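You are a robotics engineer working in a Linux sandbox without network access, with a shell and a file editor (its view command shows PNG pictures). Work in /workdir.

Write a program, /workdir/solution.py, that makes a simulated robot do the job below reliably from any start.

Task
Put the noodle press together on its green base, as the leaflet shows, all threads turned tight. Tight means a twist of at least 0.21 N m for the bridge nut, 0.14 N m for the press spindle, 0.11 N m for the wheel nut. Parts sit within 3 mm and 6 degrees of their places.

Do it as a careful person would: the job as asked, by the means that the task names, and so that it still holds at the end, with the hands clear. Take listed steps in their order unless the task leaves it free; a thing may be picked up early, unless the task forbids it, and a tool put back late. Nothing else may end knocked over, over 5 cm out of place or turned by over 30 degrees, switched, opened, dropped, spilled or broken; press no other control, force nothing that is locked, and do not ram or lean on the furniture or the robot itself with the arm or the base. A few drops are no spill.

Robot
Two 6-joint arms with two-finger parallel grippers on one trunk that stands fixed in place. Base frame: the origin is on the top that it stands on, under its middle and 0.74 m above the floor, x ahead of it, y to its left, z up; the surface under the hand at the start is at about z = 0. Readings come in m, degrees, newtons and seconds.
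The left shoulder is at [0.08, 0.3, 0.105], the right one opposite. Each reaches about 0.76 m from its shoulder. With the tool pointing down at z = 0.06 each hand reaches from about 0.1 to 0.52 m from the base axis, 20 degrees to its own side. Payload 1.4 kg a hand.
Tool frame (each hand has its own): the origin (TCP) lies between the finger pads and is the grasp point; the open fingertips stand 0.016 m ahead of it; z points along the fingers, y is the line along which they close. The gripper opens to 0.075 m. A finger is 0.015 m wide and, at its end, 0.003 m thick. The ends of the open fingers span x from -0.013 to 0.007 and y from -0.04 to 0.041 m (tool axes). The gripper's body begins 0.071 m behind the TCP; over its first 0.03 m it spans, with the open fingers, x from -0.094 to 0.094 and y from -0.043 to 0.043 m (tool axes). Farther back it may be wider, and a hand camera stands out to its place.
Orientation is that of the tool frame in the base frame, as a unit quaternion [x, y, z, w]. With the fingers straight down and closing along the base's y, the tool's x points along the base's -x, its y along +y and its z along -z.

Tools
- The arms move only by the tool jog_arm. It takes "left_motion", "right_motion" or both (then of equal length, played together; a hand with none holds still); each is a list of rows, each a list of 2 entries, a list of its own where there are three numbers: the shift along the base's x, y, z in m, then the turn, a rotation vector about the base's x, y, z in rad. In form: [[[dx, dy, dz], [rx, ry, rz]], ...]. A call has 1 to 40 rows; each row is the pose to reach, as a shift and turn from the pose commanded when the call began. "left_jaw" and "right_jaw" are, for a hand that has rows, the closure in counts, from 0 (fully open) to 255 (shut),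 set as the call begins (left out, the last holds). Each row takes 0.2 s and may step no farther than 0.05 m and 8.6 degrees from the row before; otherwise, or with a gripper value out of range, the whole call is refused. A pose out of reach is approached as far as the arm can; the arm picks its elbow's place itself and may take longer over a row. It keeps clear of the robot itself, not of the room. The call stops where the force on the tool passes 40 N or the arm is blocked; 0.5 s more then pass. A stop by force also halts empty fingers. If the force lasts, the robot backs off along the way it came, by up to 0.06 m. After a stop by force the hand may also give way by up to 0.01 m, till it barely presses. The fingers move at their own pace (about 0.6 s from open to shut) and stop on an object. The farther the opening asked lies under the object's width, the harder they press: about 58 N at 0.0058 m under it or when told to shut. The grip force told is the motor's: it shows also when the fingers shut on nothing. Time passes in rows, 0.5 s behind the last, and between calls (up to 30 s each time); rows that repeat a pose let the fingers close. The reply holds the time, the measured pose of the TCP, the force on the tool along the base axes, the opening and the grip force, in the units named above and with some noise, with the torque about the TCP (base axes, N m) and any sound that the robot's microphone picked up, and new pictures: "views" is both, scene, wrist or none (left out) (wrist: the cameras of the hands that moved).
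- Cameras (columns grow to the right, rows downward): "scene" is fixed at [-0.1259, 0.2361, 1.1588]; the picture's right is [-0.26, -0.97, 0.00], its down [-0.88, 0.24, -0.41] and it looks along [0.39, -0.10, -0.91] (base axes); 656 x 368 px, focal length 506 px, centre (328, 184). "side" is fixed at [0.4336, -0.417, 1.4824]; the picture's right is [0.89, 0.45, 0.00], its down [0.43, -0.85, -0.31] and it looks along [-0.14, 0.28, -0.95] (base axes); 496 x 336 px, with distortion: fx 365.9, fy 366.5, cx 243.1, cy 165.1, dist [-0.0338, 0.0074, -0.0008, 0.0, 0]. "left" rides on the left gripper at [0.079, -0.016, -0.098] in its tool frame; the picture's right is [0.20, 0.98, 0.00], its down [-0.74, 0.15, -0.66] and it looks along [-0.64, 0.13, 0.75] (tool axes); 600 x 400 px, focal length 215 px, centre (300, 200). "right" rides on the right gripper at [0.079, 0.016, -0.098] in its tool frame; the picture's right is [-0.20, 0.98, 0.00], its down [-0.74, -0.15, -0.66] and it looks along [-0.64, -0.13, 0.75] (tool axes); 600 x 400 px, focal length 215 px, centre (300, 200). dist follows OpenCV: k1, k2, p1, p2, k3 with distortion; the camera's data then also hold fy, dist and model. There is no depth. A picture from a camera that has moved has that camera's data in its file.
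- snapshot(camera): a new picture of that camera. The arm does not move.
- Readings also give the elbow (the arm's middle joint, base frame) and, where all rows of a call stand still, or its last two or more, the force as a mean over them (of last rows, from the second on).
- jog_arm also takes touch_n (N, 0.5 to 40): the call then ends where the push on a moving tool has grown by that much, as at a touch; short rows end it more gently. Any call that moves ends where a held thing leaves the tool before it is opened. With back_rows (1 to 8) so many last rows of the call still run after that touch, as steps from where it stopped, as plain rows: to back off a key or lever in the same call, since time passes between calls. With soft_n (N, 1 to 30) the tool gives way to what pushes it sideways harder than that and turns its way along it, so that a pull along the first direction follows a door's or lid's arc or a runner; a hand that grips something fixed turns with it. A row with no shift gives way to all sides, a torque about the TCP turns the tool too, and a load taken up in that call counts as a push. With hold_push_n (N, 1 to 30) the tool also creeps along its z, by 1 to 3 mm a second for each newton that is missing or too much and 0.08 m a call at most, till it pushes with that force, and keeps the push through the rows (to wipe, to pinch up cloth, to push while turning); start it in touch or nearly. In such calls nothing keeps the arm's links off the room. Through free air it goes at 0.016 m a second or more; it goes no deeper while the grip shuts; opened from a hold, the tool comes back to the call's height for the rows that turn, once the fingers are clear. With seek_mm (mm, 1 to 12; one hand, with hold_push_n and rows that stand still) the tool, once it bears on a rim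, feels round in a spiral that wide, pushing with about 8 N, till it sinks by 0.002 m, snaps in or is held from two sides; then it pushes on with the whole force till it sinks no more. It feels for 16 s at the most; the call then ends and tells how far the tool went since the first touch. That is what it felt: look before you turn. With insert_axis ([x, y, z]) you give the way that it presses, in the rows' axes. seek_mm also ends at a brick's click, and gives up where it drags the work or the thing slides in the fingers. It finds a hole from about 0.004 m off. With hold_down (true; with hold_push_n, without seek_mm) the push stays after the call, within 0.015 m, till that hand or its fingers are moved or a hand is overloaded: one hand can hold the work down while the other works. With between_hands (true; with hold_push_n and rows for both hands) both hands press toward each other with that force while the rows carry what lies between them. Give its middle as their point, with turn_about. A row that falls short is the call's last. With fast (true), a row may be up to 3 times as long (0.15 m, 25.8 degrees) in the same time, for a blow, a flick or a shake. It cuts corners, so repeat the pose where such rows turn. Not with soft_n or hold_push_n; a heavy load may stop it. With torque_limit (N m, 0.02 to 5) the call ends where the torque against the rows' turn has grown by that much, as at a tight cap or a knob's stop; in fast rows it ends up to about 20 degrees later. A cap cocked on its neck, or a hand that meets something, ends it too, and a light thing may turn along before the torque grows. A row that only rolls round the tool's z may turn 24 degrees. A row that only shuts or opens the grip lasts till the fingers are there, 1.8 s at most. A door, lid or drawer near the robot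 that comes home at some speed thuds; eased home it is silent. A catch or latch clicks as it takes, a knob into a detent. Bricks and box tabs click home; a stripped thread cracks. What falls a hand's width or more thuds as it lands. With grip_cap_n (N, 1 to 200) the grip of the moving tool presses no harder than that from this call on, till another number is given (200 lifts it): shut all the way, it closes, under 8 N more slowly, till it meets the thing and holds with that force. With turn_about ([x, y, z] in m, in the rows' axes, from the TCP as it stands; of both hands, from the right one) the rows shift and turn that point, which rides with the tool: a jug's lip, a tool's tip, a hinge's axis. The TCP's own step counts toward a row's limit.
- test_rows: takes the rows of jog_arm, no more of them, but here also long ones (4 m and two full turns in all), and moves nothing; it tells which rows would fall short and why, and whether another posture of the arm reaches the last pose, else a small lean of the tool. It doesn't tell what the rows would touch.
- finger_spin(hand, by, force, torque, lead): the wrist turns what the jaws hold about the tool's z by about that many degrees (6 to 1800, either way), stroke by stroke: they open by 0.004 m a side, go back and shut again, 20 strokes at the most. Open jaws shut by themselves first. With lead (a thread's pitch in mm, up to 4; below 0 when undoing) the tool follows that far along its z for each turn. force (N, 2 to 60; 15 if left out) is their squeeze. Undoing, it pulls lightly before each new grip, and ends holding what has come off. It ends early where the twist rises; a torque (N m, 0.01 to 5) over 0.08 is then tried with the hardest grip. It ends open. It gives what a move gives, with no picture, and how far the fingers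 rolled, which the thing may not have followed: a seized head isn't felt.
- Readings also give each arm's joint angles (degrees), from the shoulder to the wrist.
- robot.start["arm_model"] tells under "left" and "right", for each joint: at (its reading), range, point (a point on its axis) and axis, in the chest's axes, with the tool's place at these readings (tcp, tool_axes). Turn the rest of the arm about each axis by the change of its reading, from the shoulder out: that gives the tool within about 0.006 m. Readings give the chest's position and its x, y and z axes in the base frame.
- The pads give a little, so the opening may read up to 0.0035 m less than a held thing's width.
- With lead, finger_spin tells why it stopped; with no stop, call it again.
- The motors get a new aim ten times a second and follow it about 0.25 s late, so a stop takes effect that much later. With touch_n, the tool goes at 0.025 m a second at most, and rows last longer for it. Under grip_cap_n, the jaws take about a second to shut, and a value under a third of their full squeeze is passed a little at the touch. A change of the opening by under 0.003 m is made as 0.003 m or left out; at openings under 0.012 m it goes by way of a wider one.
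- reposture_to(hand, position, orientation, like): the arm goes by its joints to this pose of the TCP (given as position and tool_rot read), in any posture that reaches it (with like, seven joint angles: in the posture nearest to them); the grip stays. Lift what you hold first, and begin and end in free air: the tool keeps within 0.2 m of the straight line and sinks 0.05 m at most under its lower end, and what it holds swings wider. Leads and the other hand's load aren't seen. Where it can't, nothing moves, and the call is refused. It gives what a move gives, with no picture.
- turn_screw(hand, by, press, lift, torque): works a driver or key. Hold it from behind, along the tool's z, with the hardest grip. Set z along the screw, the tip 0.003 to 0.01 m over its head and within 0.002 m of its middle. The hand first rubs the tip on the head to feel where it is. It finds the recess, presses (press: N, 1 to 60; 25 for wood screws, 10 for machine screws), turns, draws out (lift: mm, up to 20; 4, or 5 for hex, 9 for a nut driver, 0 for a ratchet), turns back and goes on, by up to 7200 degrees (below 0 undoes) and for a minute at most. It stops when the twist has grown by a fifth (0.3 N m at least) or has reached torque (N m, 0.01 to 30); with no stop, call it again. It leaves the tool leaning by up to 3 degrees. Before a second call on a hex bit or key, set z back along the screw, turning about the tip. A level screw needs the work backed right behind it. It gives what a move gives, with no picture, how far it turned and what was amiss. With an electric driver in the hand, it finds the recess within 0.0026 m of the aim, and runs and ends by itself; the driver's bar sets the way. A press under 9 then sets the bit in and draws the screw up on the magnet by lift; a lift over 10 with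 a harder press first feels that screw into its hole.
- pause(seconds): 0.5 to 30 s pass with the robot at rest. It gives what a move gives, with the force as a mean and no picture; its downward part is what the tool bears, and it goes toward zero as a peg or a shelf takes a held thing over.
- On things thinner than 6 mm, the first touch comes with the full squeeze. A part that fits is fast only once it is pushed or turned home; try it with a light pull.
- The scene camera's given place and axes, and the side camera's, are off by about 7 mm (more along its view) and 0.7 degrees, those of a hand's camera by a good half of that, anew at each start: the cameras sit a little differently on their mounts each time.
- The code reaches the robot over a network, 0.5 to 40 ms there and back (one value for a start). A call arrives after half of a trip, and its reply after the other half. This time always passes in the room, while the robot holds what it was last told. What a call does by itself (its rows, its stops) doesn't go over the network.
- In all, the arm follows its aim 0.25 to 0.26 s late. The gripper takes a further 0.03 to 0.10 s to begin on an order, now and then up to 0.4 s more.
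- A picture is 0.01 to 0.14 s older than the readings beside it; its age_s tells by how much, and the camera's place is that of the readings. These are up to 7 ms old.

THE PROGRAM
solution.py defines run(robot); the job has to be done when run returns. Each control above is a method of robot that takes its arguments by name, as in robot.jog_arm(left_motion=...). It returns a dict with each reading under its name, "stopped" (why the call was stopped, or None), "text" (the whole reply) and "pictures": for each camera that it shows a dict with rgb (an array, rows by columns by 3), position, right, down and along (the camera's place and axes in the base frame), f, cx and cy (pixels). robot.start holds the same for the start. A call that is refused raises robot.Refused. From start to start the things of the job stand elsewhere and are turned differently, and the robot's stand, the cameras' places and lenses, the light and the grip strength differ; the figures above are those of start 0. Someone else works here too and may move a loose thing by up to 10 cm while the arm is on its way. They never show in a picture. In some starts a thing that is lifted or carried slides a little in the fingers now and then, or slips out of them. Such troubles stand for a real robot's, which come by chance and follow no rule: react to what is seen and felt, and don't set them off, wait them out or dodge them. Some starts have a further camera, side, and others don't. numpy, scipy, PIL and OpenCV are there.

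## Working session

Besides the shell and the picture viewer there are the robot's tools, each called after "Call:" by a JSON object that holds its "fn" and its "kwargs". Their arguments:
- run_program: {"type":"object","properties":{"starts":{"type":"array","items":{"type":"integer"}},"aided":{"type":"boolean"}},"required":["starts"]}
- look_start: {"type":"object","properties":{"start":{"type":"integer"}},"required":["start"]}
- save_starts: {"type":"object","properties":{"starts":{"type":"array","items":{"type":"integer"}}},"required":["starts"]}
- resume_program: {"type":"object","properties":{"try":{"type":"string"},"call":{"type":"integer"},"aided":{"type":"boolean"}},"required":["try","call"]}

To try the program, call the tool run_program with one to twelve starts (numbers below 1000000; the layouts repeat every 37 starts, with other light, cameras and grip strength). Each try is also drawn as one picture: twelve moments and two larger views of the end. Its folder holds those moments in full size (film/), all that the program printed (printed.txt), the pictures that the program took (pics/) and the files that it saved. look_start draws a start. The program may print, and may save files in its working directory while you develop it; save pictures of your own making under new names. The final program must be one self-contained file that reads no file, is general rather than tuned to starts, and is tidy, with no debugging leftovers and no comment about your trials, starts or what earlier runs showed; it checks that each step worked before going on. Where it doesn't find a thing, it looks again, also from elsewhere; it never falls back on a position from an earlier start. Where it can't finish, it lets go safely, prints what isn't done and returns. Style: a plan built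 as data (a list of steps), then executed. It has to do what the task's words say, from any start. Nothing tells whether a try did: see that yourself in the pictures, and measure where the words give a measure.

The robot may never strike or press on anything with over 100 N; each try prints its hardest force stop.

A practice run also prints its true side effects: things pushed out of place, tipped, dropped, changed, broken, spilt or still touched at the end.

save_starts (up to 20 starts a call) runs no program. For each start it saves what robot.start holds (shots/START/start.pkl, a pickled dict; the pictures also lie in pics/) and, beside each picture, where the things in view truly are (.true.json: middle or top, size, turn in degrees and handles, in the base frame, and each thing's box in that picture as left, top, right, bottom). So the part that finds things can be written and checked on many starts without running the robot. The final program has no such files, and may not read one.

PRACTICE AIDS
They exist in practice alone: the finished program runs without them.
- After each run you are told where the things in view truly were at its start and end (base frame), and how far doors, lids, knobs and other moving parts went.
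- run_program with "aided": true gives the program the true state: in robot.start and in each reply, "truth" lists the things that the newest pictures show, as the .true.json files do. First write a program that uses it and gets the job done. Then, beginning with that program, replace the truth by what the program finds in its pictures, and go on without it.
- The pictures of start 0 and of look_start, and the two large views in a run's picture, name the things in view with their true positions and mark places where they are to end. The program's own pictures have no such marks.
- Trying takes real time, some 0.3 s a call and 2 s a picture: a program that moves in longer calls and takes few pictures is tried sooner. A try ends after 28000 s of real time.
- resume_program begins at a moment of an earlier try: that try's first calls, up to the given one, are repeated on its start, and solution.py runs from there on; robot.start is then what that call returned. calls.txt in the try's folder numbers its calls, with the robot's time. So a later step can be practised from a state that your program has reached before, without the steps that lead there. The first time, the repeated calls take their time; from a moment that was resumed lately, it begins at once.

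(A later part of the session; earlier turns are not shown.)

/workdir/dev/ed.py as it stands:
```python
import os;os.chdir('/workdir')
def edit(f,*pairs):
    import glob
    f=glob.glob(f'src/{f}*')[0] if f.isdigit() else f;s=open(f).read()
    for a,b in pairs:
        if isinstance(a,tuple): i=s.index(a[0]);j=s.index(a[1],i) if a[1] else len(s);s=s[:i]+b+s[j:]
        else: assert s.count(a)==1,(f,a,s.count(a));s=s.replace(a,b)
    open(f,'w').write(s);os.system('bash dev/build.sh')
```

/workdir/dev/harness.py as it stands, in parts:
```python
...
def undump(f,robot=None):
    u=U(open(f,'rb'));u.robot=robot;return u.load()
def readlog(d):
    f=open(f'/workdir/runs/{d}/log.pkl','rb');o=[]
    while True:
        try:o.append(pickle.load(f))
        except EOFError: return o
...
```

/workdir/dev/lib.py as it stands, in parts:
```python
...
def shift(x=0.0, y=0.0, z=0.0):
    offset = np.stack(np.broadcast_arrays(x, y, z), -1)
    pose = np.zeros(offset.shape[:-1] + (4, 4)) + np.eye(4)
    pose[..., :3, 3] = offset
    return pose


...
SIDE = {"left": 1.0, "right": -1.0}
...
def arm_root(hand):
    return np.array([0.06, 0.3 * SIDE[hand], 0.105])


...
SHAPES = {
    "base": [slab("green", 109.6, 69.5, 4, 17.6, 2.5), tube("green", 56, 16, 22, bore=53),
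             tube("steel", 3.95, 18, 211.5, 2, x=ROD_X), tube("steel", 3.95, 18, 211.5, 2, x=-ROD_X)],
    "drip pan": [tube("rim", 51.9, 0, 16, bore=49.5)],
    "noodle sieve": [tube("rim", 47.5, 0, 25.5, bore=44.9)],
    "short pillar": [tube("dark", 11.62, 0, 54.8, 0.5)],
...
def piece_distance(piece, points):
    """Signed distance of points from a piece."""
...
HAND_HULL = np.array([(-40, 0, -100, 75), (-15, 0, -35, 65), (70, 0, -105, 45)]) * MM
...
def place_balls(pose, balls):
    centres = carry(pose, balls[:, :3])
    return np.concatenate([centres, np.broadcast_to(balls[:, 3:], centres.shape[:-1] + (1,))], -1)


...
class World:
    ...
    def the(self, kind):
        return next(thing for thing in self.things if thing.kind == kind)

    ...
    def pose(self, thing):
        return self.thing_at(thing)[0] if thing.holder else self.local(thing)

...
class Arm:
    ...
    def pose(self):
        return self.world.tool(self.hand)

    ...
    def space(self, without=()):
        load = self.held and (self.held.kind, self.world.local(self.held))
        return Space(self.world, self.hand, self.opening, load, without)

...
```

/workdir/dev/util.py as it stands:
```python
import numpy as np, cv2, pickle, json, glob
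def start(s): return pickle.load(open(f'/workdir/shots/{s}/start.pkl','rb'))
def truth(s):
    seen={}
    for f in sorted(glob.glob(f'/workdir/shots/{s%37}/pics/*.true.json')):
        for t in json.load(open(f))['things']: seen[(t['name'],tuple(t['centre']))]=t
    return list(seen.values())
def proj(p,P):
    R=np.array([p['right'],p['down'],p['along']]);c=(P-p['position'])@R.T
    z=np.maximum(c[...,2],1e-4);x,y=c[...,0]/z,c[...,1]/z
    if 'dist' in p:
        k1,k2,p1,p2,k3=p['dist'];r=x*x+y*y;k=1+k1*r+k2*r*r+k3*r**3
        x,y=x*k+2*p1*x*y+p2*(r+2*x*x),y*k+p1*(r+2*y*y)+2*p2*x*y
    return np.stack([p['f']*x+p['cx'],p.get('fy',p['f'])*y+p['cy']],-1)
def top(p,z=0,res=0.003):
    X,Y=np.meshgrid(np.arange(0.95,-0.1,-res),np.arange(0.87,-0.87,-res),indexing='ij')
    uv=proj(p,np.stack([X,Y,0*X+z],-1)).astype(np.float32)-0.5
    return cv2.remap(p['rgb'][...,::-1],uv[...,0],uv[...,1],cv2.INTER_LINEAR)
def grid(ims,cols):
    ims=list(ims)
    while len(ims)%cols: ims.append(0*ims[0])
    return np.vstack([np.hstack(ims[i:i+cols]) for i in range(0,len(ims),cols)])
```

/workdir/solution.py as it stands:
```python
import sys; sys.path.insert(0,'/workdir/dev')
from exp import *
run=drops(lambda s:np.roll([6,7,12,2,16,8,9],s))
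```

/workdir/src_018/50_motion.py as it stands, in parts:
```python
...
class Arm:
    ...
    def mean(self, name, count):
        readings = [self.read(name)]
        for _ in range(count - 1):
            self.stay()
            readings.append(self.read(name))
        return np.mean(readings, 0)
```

View /workdir/v/a.png

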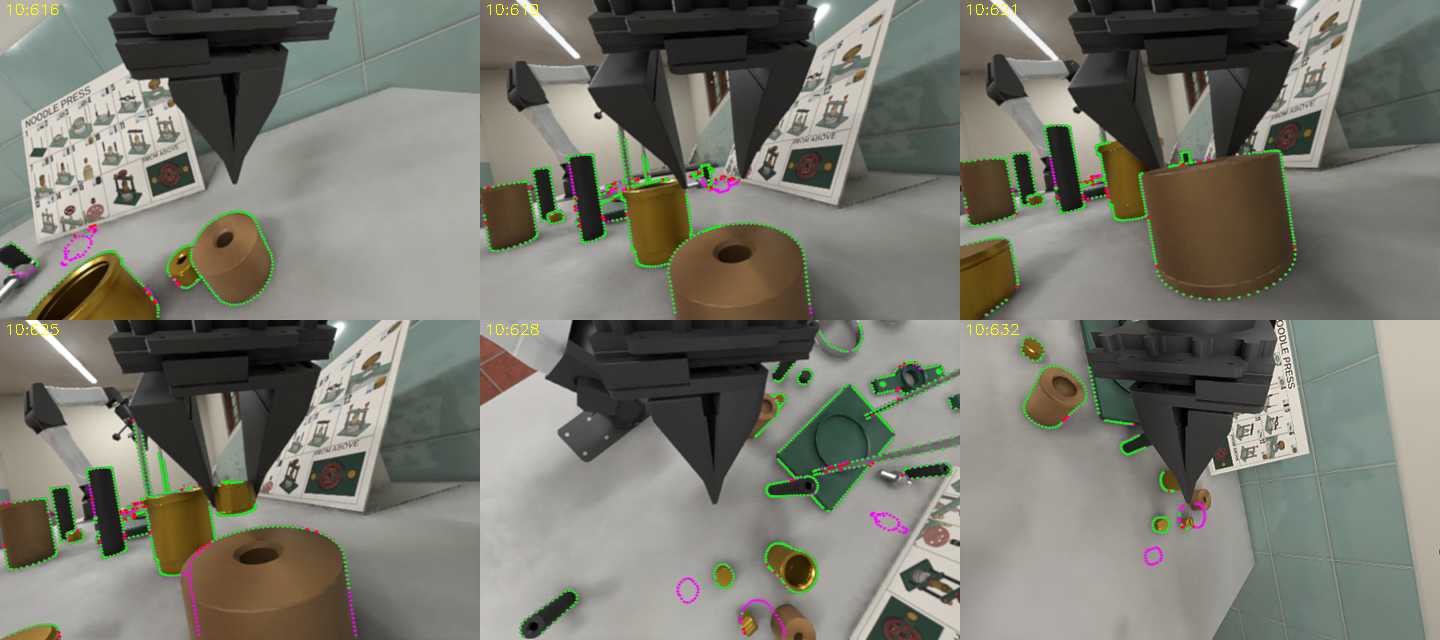

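```bash
cd /workdir/dev; export OMP_NUM_THREADS=1; python - <<'E'
from ed import edit
edit('60',('''    balls = place_balls(shift(*-arm_root(space.hand)[:2]) @ tools[ease > 0], HAND_HULL)
    from_foot = (piece_distance(SHAPES["foot plate"][0], balls) - balls[..., 3]).min(-1)
''','''    balls = np.hstack([place_balls(shift(*-arm_root(hand)[:2]) @ tools[ease > 0], HAND_HULL) for hand in SIDE])
    from_foot = (piece_distance(SHAPES["foot plate"][0], balls) - balls[..., 3]).min(-1)
'''))
E
timeout 300 python plans.py 5 19 | tail -5 | cut -c1-400; cd ..; cp dev/lib.py solution.py; rm -rf src_029; cp -r src src_029
```

```text
19 | press spindle:r-53(tow 120)r65
```

Call:
{"fn": "run_program", "kwargs": {"starts": [79,56,101]}}

```text
start 79: the program ran to its end; ended at 2325 s after 928 calls; force stops 0; side effects: none; picture: runs/029_start79/film.png
truly, at the start (base frame, m): drip pan middle [0.182, 0.074, 0.009], turned 171.0 degrees; noodle sieve middle [0.216, 0.27, 0.013], turned 26.0 degrees; barrel yoke middle [0.383, 0.203, 0.008], turned -109.0 degrees; noodle die middle [0.358, -0.222, 0.007], turned 88.0 degrees; dough barrel middle [0.151, -0.554, 0.03], turned -56.0 degrees; wooden plunger middle [0.247, -0.438, 0.04], turned -41.0 degrees; thrust pad middle [0.449, -0.551, 0.009], turned 163.0 degrees; press bridge middle [0.522, 0.256, 0.012], turned -114.0 degrees; short pillar middle [0.275, -0.53, 0.028], turned 81.0 degrees; tall pillar middle [0.506, -0.193, 0.05], turned -102.0 degrees; short pillar middle [0.214, -0.277, 0.028], turned -107.0 degrees; tall pillar middle [0.353, -0.34, 0.05], turned -104.0 degrees; hand wheel middle [0.391, 0.467, 0.006], turned 1.0 degrees; bridge nut middle [0.539, -0.465, 0.01], turned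 21.0 degrees; bridge nut middle [0.496, -0.271, 0.01], turned -26.0 degrees; press spindle middle [0.17, -0.061, 0.013], turned -163.0 degrees
truly, at the end (base frame, m): drip pan middle [0.361, -0.051, 0.027], turned 130.0 degrees; noodle sieve middle [0.362, -0.051, 0.034], turned 31.0 degrees; barrel yoke middle [0.359, -0.049, 0.081], turned -90.0 degrees; noodle die middle [0.36, -0.048, 0.09], turned 53.0 degrees; dough barrel middle [0.361, -0.047, 0.116], turned 22.0 degrees; wooden plunger middle [0.361, -0.047, 0.126], turned 50.0 degrees; thrust pad middle [0.361, -0.047, 0.167], turned -133.0 degrees; press bridge middle [0.36, -0.051, 0.195], turned -90.0 degrees; short pillar middle [0.36, -0.132, 0.045], turned 139.0 degrees; tall pillar middle [0.36, 0.032, 0.133], turned -72.0 degrees; short pillar middle [0.361, 0.032, 0.045], turned -77.0 degrees; tall pillar middle [0.36, -0.132, 0.133], turned -66.0 degrees; hand wheel middle [0.36, -0.051, 0.231], turned -28.0 degrees; bridge nut middle [0.36, -0.132, 0.207], turned 108.0 degrees; bridge nut middle [0.36, 0.032, 0.207], turned 69.0 degrees; press spindle middle [0.36, -0.051, 0.212], turned -79.0 degrees
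barrel yoke: it can't be set down as it is held
noodle die: it isn't where it was
wooden plunger: it doesn't go in
bridge nut: it doesn't get tight

start 56: the program ran to its end; ended at 243 s after 110 calls; force stops 0; side effects: none; picture: runs/029_start56/film.png
truly, at the start (base frame, m): drip pan middle [0.146, 0.082, 0.009], turned -125.0 degrees; noodle sieve middle [0.196, 0.272, 0.013], turned 176.0 degrees; barrel yoke middle [0.441, 0.072, 0.008], turned -153.0 degrees; noodle die middle [0.168, -0.588, 0.007], turned -128.0 degrees; dough barrel middle [0.175, -0.112, 0.03], turned 54.0 degrees; wooden plunger middle [0.376, -0.357, 0.04], turned 100.0 degrees; thrust pad middle [0.238, -0.325, 0.009], turned 161.0 degrees; press bridge middle [0.624, 0.204, 0.012], turned -100.0 degrees; short pillar middle [0.495, -0.157, 0.028], turned 86.0 degrees; tall pillar middle [0.469, -0.233, 0.05], turned -67.0 degrees; short pillar middle [0.281, -0.477, 0.028], turned -104.0 degrees; tall pillar middle [0.362, -0.301, 0.05], turned -101.0 degrees; hand wheel middle [0.42, 0.275, 0.006], turned -30.0 degrees; bridge nut middle [0.498, -0.343, 0.01], turned 69.0 degrees; bridge nut middle [0.296, -0.354, 0.01], turned -55.0 degrees; press spindle middle [0.546, -0.617, 0.013], turned -21.0 degrees
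truly, at the end (base frame, m): drip pan middle [0.36, -0.151, 0.027], turned -167.0 degrees; noodle sieve middle [0.359, -0.15, 0.034], turned 48.0 degrees; barrel yoke middle [0.441, 0.072, 0.008], turned -153.0 degrees; noodle die middle [0.168, -0.588, 0.007], turned -128.0 degrees; dough barrel middle [0.175, -0.112, 0.03], turned 54.0 degrees; wooden plunger middle [0.376, -0.357, 0.04], turned 100.0 degrees; thrust pad middle [0.238, -0.325, 0.009], turned 161.0 degrees; press bridge middle [0.624, 0.204, 0.012], turned -100.0 degrees; short pillar middle [0.495, -0.157, 0.028], turned 86.0 degrees; tall pillar middle [0.469, -0.233, 0.05], turned -67.0 degrees; short pillar middle [0.281, -0.477, 0.028], turned -104.0 degrees; tall pillar middle [0.362, -0.301, 0.05], turned -101.0 degrees; hand wheel middle [0.42, 0.275, 0.006], turned -30.0 degrees; bridge nut middle [0.498, -0.343, 0.01], turned 69.0 degrees; bridge nut middle [0.296, -0.354, 0.01], turned -55.0 degrees; press spindle middle [0.546, -0.617, 0.013], turned -21.0 degrees
noodle sieve: it doesn't go in
noodle sieve: it can't be set down as it is held
noodle sieve: there is no spot to set it down at
noodle sieve: it can't be set down as it is held
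noodle sieve: there is no spot to set it down at
noodle sieve: it can't be set down as it is held
noodle sieve: there is no spot to set it down at
noodle sieve: it can't be set down as it is held
noodle sieve: there is no spot to set it down at
noodle sieve: it can't be set down as it is held
Stopped: the noodle sieve could not be fitted.  Not done: noodle sieve, short pillar, short pillar, barrel yoke, noodle die, dough barrel, wooden plunger, thrust pad, tall pillar, tall pillar, press bridge, bridge nut, bridge nut, press spindle, hand wheel, wheel nut.

start 101: the program ran to its end; ended at 2234 s after 870 calls; force stops 0; side effects: none; picture: runs/029_start101/film.png
truly, at the start (base frame, m): drip pan middle [0.317, 0.37, 0.009], turned 139.0 degrees; noodle sieve middle [0.469, 0.537, 0.013], turned -122.0 degrees; barrel yoke middle [0.646, 0.322, 0.008], turned -136.0 degrees; noodle die middle [0.475, -0.023, 0.007], turned 67.0 degrees; dough barrel middle [0.419, -0.252, 0.03], turned 36.0 degrees; wooden plunger middle [0.102, 0.027, 0.04], turned 49.0 degrees; thrust pad middle [0.326, -0.011, 0.009], turned 3.0 degrees; press bridge middle [0.677, 0.183, 0.012], turned -138.0 degrees; short pillar middle [0.382, 0.276, 0.028], turned -125.0 degrees; tall pillar middle [0.236, 0.003, 0.05], turned -135.0 degrees; short pillar middle [0.027, -0.093, 0.028], turned -135.0 degrees; tall pillar middle [0.375, -0.121, 0.05], turned -122.0 degrees; hand wheel middle [0.808, 0.445, 0.006], turned -168.0 degrees; bridge nut middle [0.183, -0.083, 0.01], turned 134.0 degrees; bridge nut middle [0.338, -0.242, 0.01], turned 142.0 degrees; press spindle middle [0.52, 0.035, 0.013], turned 83.0 degrees
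truly, at the end (base frame, m): drip pan middle [0.431, 0.135, 0.027], turned 159.0 degrees; noodle sieve middle [0.431, 0.134, 0.034], turned -126.0 degrees; barrel yoke middle [0.432, 0.135, 0.081], turned -136.0 degrees; noodle die middle [0.433, 0.135, 0.09], turned 41.0 degrees; dough barrel middle [0.433, 0.134, 0.116], turned 52.0 degrees; wooden plunger middle [0.434, 0.134, 0.126], turned 106.0 degrees; thrust pad middle [0.434, 0.134, 0.167], turned 101.0 degrees; press bridge middle [0.431, 0.135, 0.195], turned -135.0 degrees; short pillar middle [0.49, 0.192, 0.045], turned -140.0 degrees; tall pillar middle [0.49, 0.192, 0.133], turned -91.0 degrees; short pillar middle [0.374, 0.076, 0.045], turned 0.0 degrees; tall pillar middle [0.374, 0.077, 0.133], turned -108.0 degrees; hand wheel middle [0.431, 0.135, 0.231], turned 165.0 degrees; bridge nut middle [0.489, 0.192, 0.207], turned -130.0 degrees; bridge nut middle [0.373, 0.076, 0.207], turned -130.0 degrees; press spindle middle [0.431, 0.135, 0.212], turned 89.0 degrees
thrust pad: it isn't where it was
hand wheel: it isn't where it was
hand wheel: it isn't where it was
```

```bash
cd /workdir; cat src/65_berth.py; cat dev/pics.py dev/calls.py; ls runs/029_start56; sed -n 60,110p runs/029_start56/calls.txt | cut -c1-200
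```

```text
# ---------------------------------------------------------------- seating and screwing

class Berth:
    """An arm's work on a thing at its seat, which is entered from some height above it."""

    def __init__(self, arm, thing, seat, entry, turning):
        self.world, self.arm, self.thing, self.seat, self.entry = arm.world, arm, thing, seat, entry
        self.holes = np.array([(piece.x, 0, 0) for piece in SHAPES[thing.kind] if piece.colour == "hole"] or [(0, 0, 0)])
        self.yaw = self.stroke = 0.0
        yaws = yaw_of(symmetries(None, 72) if turning else symmetries(thing.kind))
        rates = comfort(Space(self.world, arm.hand, arm.hold.opening, None, [thing], mirrored(OTHER[arm.hand], PARK)),
                        self.tool(0, yaws), entry + 0.022)
        if rates.max() < 0:
            raise BadGrip("it can't be set down as it is held")
        self.yaw, free = yaws[rates.argmax()], np.roll(rates > 0, -rates.argmax())
        if turning:
            ahead, behind = free.argmin() - 1, free[::-1].argmin()
            self.yaw, self.stroke = self.yaw + ahead * 5 * DEG, min(ahead + behind, 27) * 5 * DEG

    @property
    def grip(self):
        """The tool's pose in the thing's frame."""
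        return inverse(self.world.local(self.thing)) if self.thing.holder else self.arm.hold.pose

    def tool(self, height, yaw=0.0):
        """The tool's pose that has the thing at this height over its seat."""
        return shift(z=height) @ self.seat() @ turn(2, self.yaw + yaw) @ self.grip

    @property
    def offset(self):
        return (self.arm.pose @ inverse(self.grip) - self.seat())[:3, 3]

    @property
    def heights(self):
        """How high over the seat the thing's holes are, or its middle."""
        return carry(inverse(self.seat()) @ self.arm.pose @ inverse(self.grip), self.holes) @ self.seat()[2, :3]

    @property
    def swung(self):
        return yaw_of(self.arm.pose @ inverse(self.tool(0)))

    def postures(self):
        """Postures that span the arm's work here."""
        heights, yaws = np.meshgrid(np.linspace(0, self.entry + 0.03, 4), np.linspace(0, -self.stroke, int(3 * self.stroke) + 1))
        return self.arm.joints(self.tool(heights.ravel(), yaws.ravel()))

    def shove(self, up):
        """Moves the thing up or down and toward the seat's axis; one with two holes is also straightened."""
        askew = step_between(self.arm.pose, self.tool(0))[3:] * (len(self.holes) > 1)
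        self.arm.nudge(np.r_[-0.7 * self.offset[:2], up, 0.6 * askew])

    def sink(self, height, within):
        """Lowers the thing toward a height, gently; tells whether it got there."""
        for _ in range(int(max(self.offset[2] - height, 0) / 0.04) + 4):
            way = self.offset[2] - height
            if way < within:
                return True
            self.shove(-min(way - 0.005, 0.04) if way > 0.016 else -way - 0.5 * MM)
            if self.arm.read("force")[2] > (5.5 if len(self.holes) == 1 else 2.5):
                break
        return self.offset[2] < height + within

    def feel(self):
        """Feels for the way in: round in a spiral, or by swaying the thing about the lower of its holes."""
        arm, beat = self.arm, np.linspace(0, 2 * np.pi, 25)[1:]
        if len(self.holes) == 1:
            arm.stay(hold_push_n=6, seek_mm=5, insert_axis=[0, 0, -1], pressing=False)
            arm.ease_off()
        else:
            pivot = self.world.pose(self.thing) @ shift(*self.holes[self.heights.argmin()])
            sway = pivot @ shift(0.003 * np.sin(3 * beat)) @ turn(2, 2.5 * DEG * np.sin(beat)) @ inverse(pivot)
            arm.follow(arm.joints(sway @ arm.aimed_pose), pressing=True)

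    def insert(self, height, look):
        """Lowers the thing through the entry to a height, feeling for the way in where it is held up."""
        for goal, within in ((max(self.entry - 0.008, height), 0.002), (height, 0.001)):
            for tries_left in range(len(self.holes), -1, -1):
                if not self.sink(goal, within) or (len(self.holes) > 1 and goal > height):
                    look()
                if self.heights.max() < goal + (0.0045 if goal > height else 0.0035):
                    break
                if not tries_left:
                    raise Trouble("it doesn't go in")
                self.feel()

    def withdraw(self):
        """Lifts the thing off again; tells whether it came free."""
        for _ in range(24):
            if self.heights.min() > self.entry + 0.006:
                return True
            self.shove(0.014)
            if self.arm.read("force")[2] < -9:
                break
        return False

    def swing(self, start, end, height, speed, push=0.0, **options):
        """Swings the tool about the seat's axis, once the jaws have done as told; tells whether it got round."""
        arm = self.arm
        q = paced(arm.hand, arm.joints(self.tool(height, np.linspace(start, end, 40))), speed)
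        return arm.follow(np.vstack([arm.aim, q + arm.strain(q, push)]), **options)

    def key(self):
        """Turns the thing on the end of a hexagon till it drops over it."""
        for yaw in np.arange(4 * DEG, min(self.stroke, 80 * DEG), 4 * DEG):
            if self.offset[2] < 0.004:
                break
            self.arm.follow(self.arm.joints(self.tool(self.offset[2], -yaw))[None], push=3, pressing=True)
        self.sink(0, 0.001)

    def start_thread(self):
        """Turns the thing into its thread, and tries with a light pull that it has caught."""
        height = self.offset[2]
        self.swing(0, -self.stroke, height, 0.7, push=3, pressing=True)
        self.arm.relax(push=-3)
        if self.offset[2] > height + 0.004:
            raise Trouble("the thread has not caught")

    def tighten(self, height, torque):
        """Turns the thing stroke by stroke till it bears more than the torque.

        The fingers' squeeze limits the torque.  As they would slip off in a long stroke, the
        strokes are short once the thread resists.
        """
        arm, idle, twists, turned = self.arm, [0.04], [], 0.0
        angle, squeeze = self.stroke, 30.0
        while len(twists) < 14 and turned < 20 * np.pi:
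            limit = {"torque_limit": 0.05 + 0.5 * torque} if angle == self.stroke else {}
            whole = self.swing(0, -angle, height, 0.8, pressing=True, opening=0, grip_cap_n=min(squeeze, 200), **limit)
            if abs(arm.opening - arm.hold.width) > 0.004:
                raise Trouble("the fingers slipped off it")
            twist = (arm.read("torque")[2] - np.median(idle)) * whole
            if whole and twist < 0.06:
                idle.append(arm.read("torque")[2])
                angle = self.stroke
            else:
                twists.append(twist)
                angle, squeeze = 20 * DEG, squeeze * (1.25 if twist < torque + 0.12 and not limit else 1)
            turned -= self.swung
            if sum(twist > torque + 0.05 for twist in twists) >= 2 and len(twists) >= 4:
                return turned
            height = max(height + self.swung / (2 * np.pi) * MM, 1.5 * MM)
            self.swing(self.swung, 0, height, 1.0, opening=arm.hold.width + 0.012)
            arm.settle(self.tool(height), 1.8 * MM, 2)
        if max(twists, default=0) < torque + 0.03:
            raise Trouble("it doesn't get tight")
        return turned
# pics.py run.start scale cols n[l|r|s|d] ...
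import sys,cv2,numpy as np,glob,os
d='/workdir/runs/'+sys.argv[1].replace('.','_start')+'/pics/';sc=float(sys.argv[2]);cols=int(sys.argv[3]);ims=[]
C=[int(x) for x in os.environ.get('C','0,0,600,400').split(',')]
for a in sys.argv[4:]:
    cam={'l':'left','r':'right','s':'scene','d':'side'}.get(a[-1]);n=int(a[:-1] if cam else a)
    for f in sorted(glob.glob(d+'%03d_%s.png'%(n,cam or '*'))):
        im=cv2.resize(cv2.imread(f),(600,400))[C[1]:C[3],C[0]:C[2]];im=cv2.resize(im,None,fx=sc,fy=sc,interpolation=cv2.INTER_AREA if sc<1 else cv2.INTER_CUBIC);cv2.putText(im,f.split('/')[-1][:-4],(4,14),0,.5,(0,255,255));ims.append(im)
while len(ims)%cols: ims.append(0*ims[0])
cv2.imwrite('/workdir/v/a.png',np.vstack([np.hstack(ims[i:i+cols]) for i in range(0,len(ims),cols)]))
# calls.py run.start a b
import sys; sys.path.insert(0,'/workdir/dev')
from harness import *
L=readlog(sys.argv[1].replace('.','_start'));t=0
for n,name,k,r in L:
    if 'time' not in r: continue
    if int(sys.argv[2])<=n<=int(sys.argv[3]) and (len(sys.argv)<5 or n%int(sys.argv[4])==int(sys.argv[2])%int(sys.argv[4])):
        h='left' if 'left_motion' in k else 'right';m=np.array(k.get(h+'_motion',[[[0]*3]*2]))
        print(n,h[0],len(m),round(r['time']-t,1),six(m[-1].ravel())[[0,1,2,5]],mm(r[h+'_position']),'F',r[h+'_force'],'Tz',r[h+'_torque'][2],mm(r[h+'_gripper_width']),r[h+'_finger_force'],*[f'{a[-5:]}={v if not isinstance(v,float) else round(v,2)}' for a,v in k.items() if 'motion' not in a],'' if r.get('views') or 'views' in k else extra(r)[:80])
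    t=r['time']
calls.txt
film
film.png
pics
printed.txt
solution.py
60 140.8 s jog_arm
61 142.1 s jog_arm
62 143.0 s jog_arm
63 144.5 s jog_arm
64 145.3 s jog_arm
65 147.0 s jog_arm
66 153.7 s jog_arm
67 153.7 s test_rows
68 154.9 s jog_arm
69 159.2 s jog_arm
70 159.9 s jog_arm
71 161.6 s jog_arm
72 162.4 s jog_arm
73 163.8 s jog_arm
74 164.8 s jog_arm
75 166.5 s jog_arm
76 167.2 s jog_arm
77 174.5 s jog_arm
78 178.9 s jog_arm
79 179.6 s jog_arm
80 181.9 s jog_arm
81 182.6 s jog_arm
82 184.4 s jog_arm
83 185.1 s jog_arm
84 185.8 s jog_arm
85 186.7 s jog_arm
86 187.4 s jog_arm
87 188.8 s jog_arm
88 190.1 s jog_arm
89 190.8 s jog_arm
90 191.6 s jog_arm
91 192.9 s jog_arm
92 193.7 s jog_arm
93 194.4 s jog_arm
94 195.1 s jog_arm
95 213.2 s jog_arm
96 214.0 s jog_arm
97 214.7 s jog_arm
98 216.0 s jog_arm
99 216.8 s jog_arm
100 219.6 s jog_arm
101 220.9 s jog_arm
102 222.2 s jog_arm
103 225.8 s jog_arm
104 227.1 s jog_arm
105 228.4 s jog_arm
106 229.2 s jog_arm
107 230.1 s jog_arm
108 231.6 s jog_arm
109 238.7 s jog_arm
110 242.8 s jog_arm
```

```bash
cd /workdir; ls runs/029_start56/pics/*.png | tail -22 | xargs -n1 basename | tr '\n' ' '; N=$(ls runs/029_start56/pics/*.png | xargs -n1 basename | cut -c1-3 | uniq | tail -8 | sed 's/^0*//'); python dev/pics.py 029.56 0.66 4 $N
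```

```text
061_right.png 065_left.png 065_right.png 068_left.png 068_right.png 075_left.png 075_right.png 077_left.png 077_right.png 081_left.png 081_right.png 089_left.png 091_left.png 096_left.png 100_left.png 100_right.png 102_left.png 102_right.png 117_left.png 117_right.png 123_left.png 123_right.png 
```

View /workdir/v/a.png

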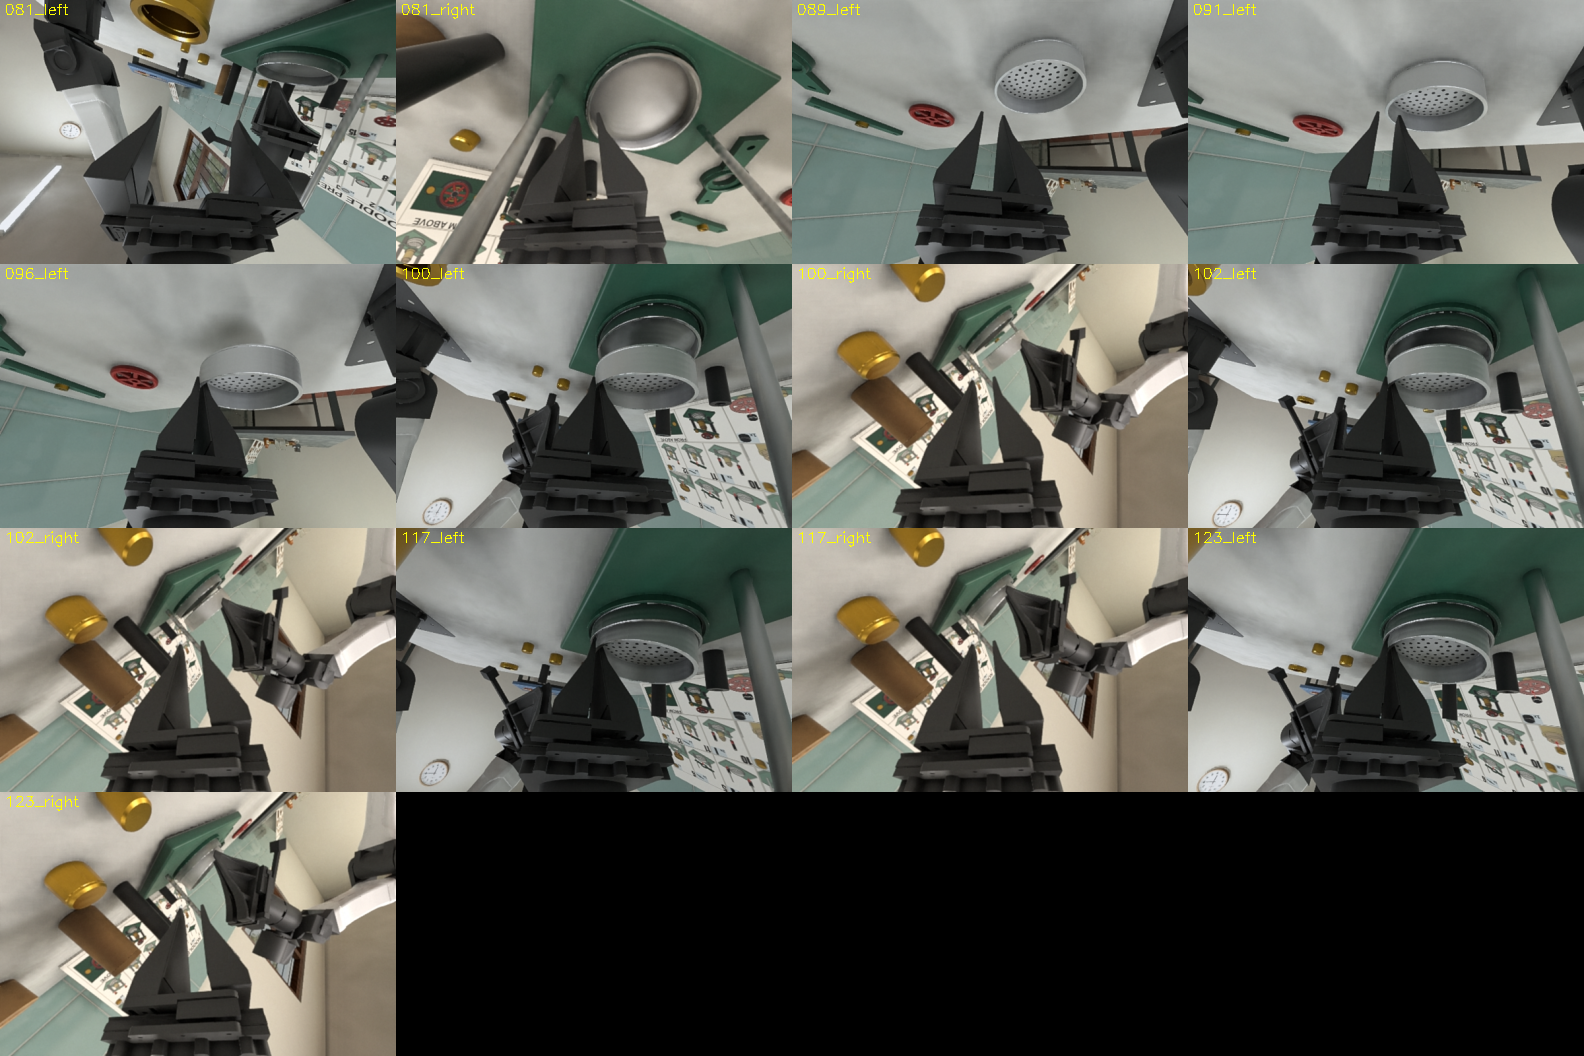

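```bash
cd /workdir/dev; export OMP_NUM_THREADS=1; cat > drift.py <<'E'
from harness import *
import glob
for d in sorted(sum([glob.glob(f'/workdir/runs/{a}_*') for a in sys.argv[1:]],[])):
    d=d.split('/')[-1];L=readlog(d);N=[l.split() for l in open(f'/workdir/runs/{d}/notes.txt')]
    done={int(l[3]):int(l[0]) for l in N if l[1:3]==['STATE','done']}
    if 8 not in done: continue
    def at(n,kind):
        for m,name,k,r in L[:n][::-1]:
            T=[t['centre'] for t in r.get('truth',[]) if t['name']==kind] if (name=='snapshot' or 'views' in k) else []
            if T and (kind!='short pillar' or len(T)==2): return np.mean(T,0)[:2]
        return np.zeros(2)
    n=done[max(done)];j=undump(f'/workdir/runs/{d}/state{n:04d}.pkl')
    c=at(n,'press bridge') if 11 in done else at(n,'short pillar');print(d,'c',c,'pillars',at(n,'short pillar'))
    for kind,i0 in (('barrel yoke',4),('noodle die',5),('dough barrel',6),('wooden plunger',7),('thrust pad',8)):
        s='';b=''
        for i in (4,5,6,7,8,11,13,14,16):
            if i not in done: continue
            if i<i0: s+=' '*7;b+=' '*10;continue
            s+='%2.0f,%2.0f |'%tuple((at(done[i],kind)-c)*1000+1e-6);w=undump(f'/workdir/runs/{d}/state{done[i]:04d}.pkl').world
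            b+='%4.1f,%4.1f|'%tuple((w.pose(w.the(kind))-w.pose(w.the('base'))@shift(z=w.pose(w.the(kind))[2,3]))[:2,3]*1000)
        print('  ',kind[-5:],s,' ',b)
E
python drift.py 018 024
```

```text
018_start0 c [0.36  0.049] pillars [0.3605 0.0505]
    yoke  0, 1 | 1, 2 | 1, 2 | 1, 2 | 1, 2 | 1, 2 | 1, 2 | 1, 2 | 1, 2 |   -0.1, 1.1| 0.6, 0.8| 0.8, 0.4| 0.4, 0.6| 0.8, 1.2| 0.5, 0.7| 0.6, 1.1| 1.0, 0.2| 1.0, 0.8|
   e die         1, 1 | 1, 3 | 1, 3 | 1, 3 | 1, 3 | 1, 3 | 1, 3 | 1, 3 |              2.9,-0.1| 1.2, 1.3| 0.9, 1.5| 1.1, 1.7| 1.0, 1.7| 1.2, 1.6| 0.6, 1.2| 2.7, 0.7|
   arrel                0, 2 | 1, 2 | 1, 2 | 1, 2 | 0, 2 | 1, 2 | 1, 2 |                        0.4, 1.4|-0.1, 1.3| 0.2, 1.4| 0.2, 1.4| 0.4, 1.1| 0.9, 1.0| 0.7, 0.9|
   unger                       1, 3 | 1, 2 | 1, 2 | 1, 2 | 1, 2 | 1, 2 |                                  1.1, 1.6| 0.8, 1.6| 0.3, 1.5|-0.2, 1.6| 0.6, 1.4| 0.3, 1.1|
   t pad                              1, 2 | 1, 2 | 1, 2 | 1, 2 | 1, 1 |                                            0.5, 0.8| 0.5, 0.8| 1.1, 0.9| 1.3, 0.7| 1.7, 0.1|
018_start2 c [0.36  0.249] pillars [0.3605 0.2505]
    yoke -1, 0 |-1, 2 |-1, 2 |-1, 2 |-1, 2 |-1, 2 |-1, 2 |-1, 2 |-1, 2 |   -1.1,-0.3|-1.4, 0.4|-1.2, 0.5|-1.2, 1.1|-1.2, 0.6|-0.6, 0.7|-0.7, 0.2|-1.0,-0.5|-1.6, 0.8|
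   e die        -1, 1 |-1, 2 | 0, 2 | 0, 2 | 0, 2 | 0, 2 | 0, 2 | 0, 2 |             -0.9, 0.9|-1.0, 0.6|-0.7, 0.7|-0.2, 0.5|-1.3, 0.5|-0.5,-0.6| 0.2,-0.4| 0.4,-0.5|
   arrel                0, 2 | 1, 2 | 1, 2 | 1, 2 | 1, 2 | 1, 2 | 1, 2 |                       -0.2, 1.2| 0.4, 1.2| 0.6, 1.2| 0.8, 1.5| 0.9, 0.9| 1.4, 0.5| 0.7, 1.8|
   unger                       2, 2 | 2, 2 | 2, 2 | 2, 2 | 2, 2 | 2, 2 |                                  1.9, 1.3| 1.8, 1.3| 1.5, 1.4| 1.1, 0.2| 1.1, 0.2| 0.5, 0.7|
   t pad                              2, 2 | 2, 2 | 2, 2 | 3, 2 | 2, 2 |                                            2.0, 1.0| 1.7, 1.2| 2.5, 0.9| 2.5,-0.0| 2.3, 0.6|
018_start4 c [0.36  0.049] pillars [0.36   0.0505]
    yoke -1, 1 | 0, 1 | 0, 1 | 0, 1 | 0, 1 | 0, 1 | 0, 1 | 0, 1 | 0, 1 |   -0.8, 0.2|-0.5,-0.4|-0.2,-0.7| 0.2,-0.2|-0.4, 0.1|-0.6,-0.3|-0.2,-0.3|-0.4,-0.6| 0.7, 1.4|
   e die         1, 1 | 1, 1 | 1, 1 | 1, 1 | 1, 1 | 1, 1 | 1, 1 | 1, 1 |              0.3,-0.3| 0.9,-0.1| 0.9, 0.1| 0.3, 0.5| 0.5, 0.4| 0.5,-0.2| 0.5, 0.2| 1.1, 2.2|
   arrel                0, 2 | 0, 2 | 0, 2 | 0, 2 | 0, 2 | 0, 2 | 0, 2 |                        0.3, 0.7| 0.3, 0.9| 0.4, 1.0|-0.2, 0.9| 0.5, 0.6| 1.0, 0.2| 0.8, 2.6|
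   unger                       1, 2 | 1, 2 | 1, 2 | 1, 2 | 1, 2 | 1, 2 |                                  1.2, 0.9| 1.1, 1.3| 0.1, 1.1| 0.5, 1.1| 0.6, 0.5| 1.3, 2.8|
   t pad                              0, 1 | 0, 1 | 0, 1 | 1, 2 | 0, 1 |                                            0.6, 0.5|-0.3, 0.4|-0.1, 0.0| 0.4, 0.0| 1.5, 1.9|
018_start5 c [ 0.3605 -0.0505] pillars [ 0.3605 -0.0505]
    yoke -0, 2 | 1,-0 | 1,-0 | 1,-0 | 1,-0 |   -0.9, 1.0| 0.5,-0.7| 0.3,-1.0| 0.4,-1.4| 0.7,-1.5|
   e die         1, 1 | 1, 1 | 1, 1 | 1, 1 |              1.5,-0.1| 0.5,-0.2| 0.5,-0.7| 0.4,-1.0|
   arrel                1,-0 | 1,-0 | 1,-0 |                        0.4,-1.1| 1.0,-1.2| 1.0,-1.4|
   unger                      -0,-0 |-0,-0 |                                  0.5,-0.8| 0.3,-1.2|
   t pad                              1,-0 |                                            1.3,-1.5|
024_start1 c [ 0.36  -0.151] pillars [ 0.3605 -0.1505]
    yoke  0, 0 | 0, 0 | 0, 0 | 0, 0 | 0, 0 | 0, 0 | 0, 0 | 0, 0 | 0, 0 |   -0.6,-0.9| 0.2,-0.9| 0.2,-1.0| 0.4,-1.0| 0.1,-1.0| 0.8,-1.0| 0.4,-0.1| 0.4,-0.3|-0.1, 0.0|
   e die         1, 1 | 1, 0 | 1, 0 | 1, 1 | 1, 1 | 1, 1 | 1, 0 | 1, 0 |             -0.0,-0.5| 0.7,-0.6| 1.3,-0.5| 1.1,-0.4| 1.8,-0.4| 0.2,-1.2| 1.2,-0.9| 1.5,-0.2|
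   arrel                1, 0 | 2, 0 | 2, 0 | 2, 0 | 1, 0 | 1, 0 | 2, 0 |                        1.3,-1.2| 1.5,-0.9| 1.4,-0.8| 1.7,-0.8| 1.1,-0.7| 2.5,-0.5| 1.1,-0.6|
   unger                       2, 1 | 2, 1 | 2, 1 | 2, 1 | 2, 0 | 2, 0 |                                  2.6,-0.2| 2.2,-0.1| 2.5,-0.5| 2.0,-0.5| 2.7,-0.9| 1.9,-1.3|
   t pad                              3, 1 | 3, 1 | 3, 1 | 3, 0 | 2, 0 |                                            2.7, 0.2| 2.7, 0.4| 2.9, 0.8| 2.4,-2.6| 3.0,-0.6|
024_start14 c [ 0.36  -0.001] pillars [0.36 0.  ]
    yoke -1, 1 | 0, 0 | 0, 0 | 0, 0 | 0, 0 | 0, 0 |-1, 0 |-1, 0 |-1, 0 |   -0.5, 0.2| 0.1,-0.7|-0.0,-1.0|-0.0,-0.8| 0.2,-1.0|-0.0,-0.5|-0.2,-0.3|-0.1,-1.1| 0.1,-0.9|
   e die         0, 0 | 0, 1 | 0, 1 | 0, 1 | 0, 1 | 0, 1 | 0, 1 | 0, 1 |              0.2,-0.3|-0.2,-0.7| 0.7,-0.1|-0.1,-0.8|-0.1, 0.1|-0.2,-0.6| 0.3, 0.4| 0.5, 0.4|
   arrel                0, 1 | 0, 1 | 0, 1 | 0, 1 | 0, 1 | 0, 1 | 0, 1 |                        0.5, 0.3| 0.6, 0.4| 0.8, 0.4| 0.6, 0.7| 0.7,-0.2| 0.7, 0.3| 0.4, 0.1|
   unger                       0, 2 | 0, 2 | 0, 2 | 0, 2 | 1, 2 | 1, 2 |                                  0.9, 1.1| 1.3, 0.8| 0.7, 1.0| 0.1, 0.3| 1.2, 1.1| 1.6, 1.1|
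   t pad                              1, 2 | 1, 2 | 1, 2 | 1, 2 | 1, 1 |                                            1.3, 0.8| 1.3, 0.9|-0.2, 0.6| 2.8, 1.5| 2.4, 0.6|
024_start3 c [0.36 0.25] pillars [0.36 0.25]
    yoke  0, 0 | 0, 1 | 0, 1 | 1, 1 | 1, 1 | 1, 1 | 0, 1 | 0, 1 | 0, 1 |   -0.1,-0.4| 0.3, 0.6| 0.3, 0.9| 0.4, 0.9| 0.2, 0.8| 1.1, 0.8| 1.0, 1.4| 1.2, 0.7| 1.4, 1.4|
   e die         0, 1 | 0, 1 | 1, 1 | 1, 1 | 1, 1 | 1, 1 | 1, 1 | 1, 1 |              0.2, 1.1| 0.4, 1.1| 0.2, 0.7| 0.8, 0.5|-0.6, 0.6| 1.6, 1.1| 1.5, 0.6| 1.6, 2.7|
   arrel                1, 1 | 1, 1 | 2, 1 | 2, 1 | 1, 1 | 2, 0 | 2, 0 |                        1.5, 0.9| 1.2, 0.6| 1.2, 0.6| 1.2, 0.7| 2.2, 1.7| 2.4, 1.4| 2.1, 1.2|
   unger                       2, 1 | 2, 0 | 2, 0 | 2, 0 | 2, 0 | 2, 0 |                                  1.9, 0.5| 2.1, 0.3| 2.0, 0.5| 2.1, 1.3| 2.6, 0.9| 2.2, 0.8|
   t pad                              3, 0 | 3, 0 | 3, 0 | 3,-1 | 2, 0 |                                            3.3,-0.0| 3.0, 0.1| 4.0, 0.7| 3.2,-0.3| 3.4,-0.1|
024_start31 c [0.431 0.135] pillars [0.432  0.1345]
    yoke  0,-1 | 0,-1 | 0,-1 | 1,-1 | 1,-1 | 1,-1 | 0,-1 | 0,-1 | 0,-1 |   -0.6,-0.8|-0.6,-0.5| 0.2,-0.3|-0.3,-0.6| 0.2,-0.3| 0.6,-0.5|-0.3, 0.2| 0.2,-0.8|-0.4,-0.1|
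   e die         0, 0 | 0,-1 | 0,-1 | 0,-1 | 0,-1 | 0,-1 | 0,-1 | 0,-1 |             -0.6, 0.3|-0.0, 0.0| 0.0,-0.5|-0.1, 0.2|-0.7,-0.3| 0.1, 0.1|-0.2, 0.6|-0.7, 0.8|
   arrel                0,-1 | 0,-1 | 0,-1 | 0,-1 | 0,-1 | 0,-1 | 0,-1 |                       -0.9, 0.7|-0.3,-0.3|-0.3, 0.0|-0.5,-0.1|-1.0,-0.2|-0.0,-0.5|-0.7, 0.1|
   unger                       1,-1 | 1,-1 | 1,-1 | 1,-1 | 1,-1 | 1,-1 |                                  0.2,-0.3| 0.4, 0.4|-0.5, 0.3|-1.1, 0.4| 0.4, 0.2|-0.8, 0.9|
   t pad                              0, 0 | 0, 0 | 0, 0 | 0, 0 | 0, 0 |                                           -0.1, 0.4|-1.0, 0.1|-1.0, 0.5|-0.6,-0.0|-0.4,-1.5|
024_start33 c [ 0.36  -0.251] pillars [ 0.36 -0.25]
    yoke  0, 1 | 0, 1 | 0, 1 | 0, 1 | 0, 1 | 0, 1 | 0, 1 | 0, 1 | 0, 1 |   -0.0, 0.1| 0.3, 0.4| 0.3, 0.6| 0.3, 0.3| 0.2, 0.3| 3.2,-0.3| 0.7, 0.3| 0.9,-1.5| 1.1,-0.4|
   e die         1, 1 | 1, 1 | 1, 1 | 1, 1 | 1, 1 | 1, 1 | 1, 1 | 1, 1 |              0.9, 0.3| 1.1, 0.6| 1.6, 0.4| 1.5, 0.3| 1.2, 0.2| 2.0, 0.1| 3.0,-4.6| 1.3, 0.1|
   arrel                2, 2 | 2, 2 | 2, 2 | 2, 2 | 2, 2 | 2, 2 | 2, 2 |                        1.3, 1.3| 1.4, 1.1| 1.5, 1.2| 1.8, 1.1| 2.0, 1.1| 2.0, 2.0| 1.9, 0.7|
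   unger                       2, 2 | 2, 2 | 2, 2 | 2, 2 | 2, 2 | 2, 2 |                                  2.1, 1.3| 2.3, 1.3| 2.0, 1.6| 2.3, 1.7| 2.7, 1.7| 2.1, 1.3|
   t pad                              2, 2 | 2, 2 | 2, 2 | 2, 2 | 2, 1 |                                            1.6, 0.9| 1.6, 0.8| 2.3, 1.0| 1.6, 0.4| 1.6, 0.7|
```

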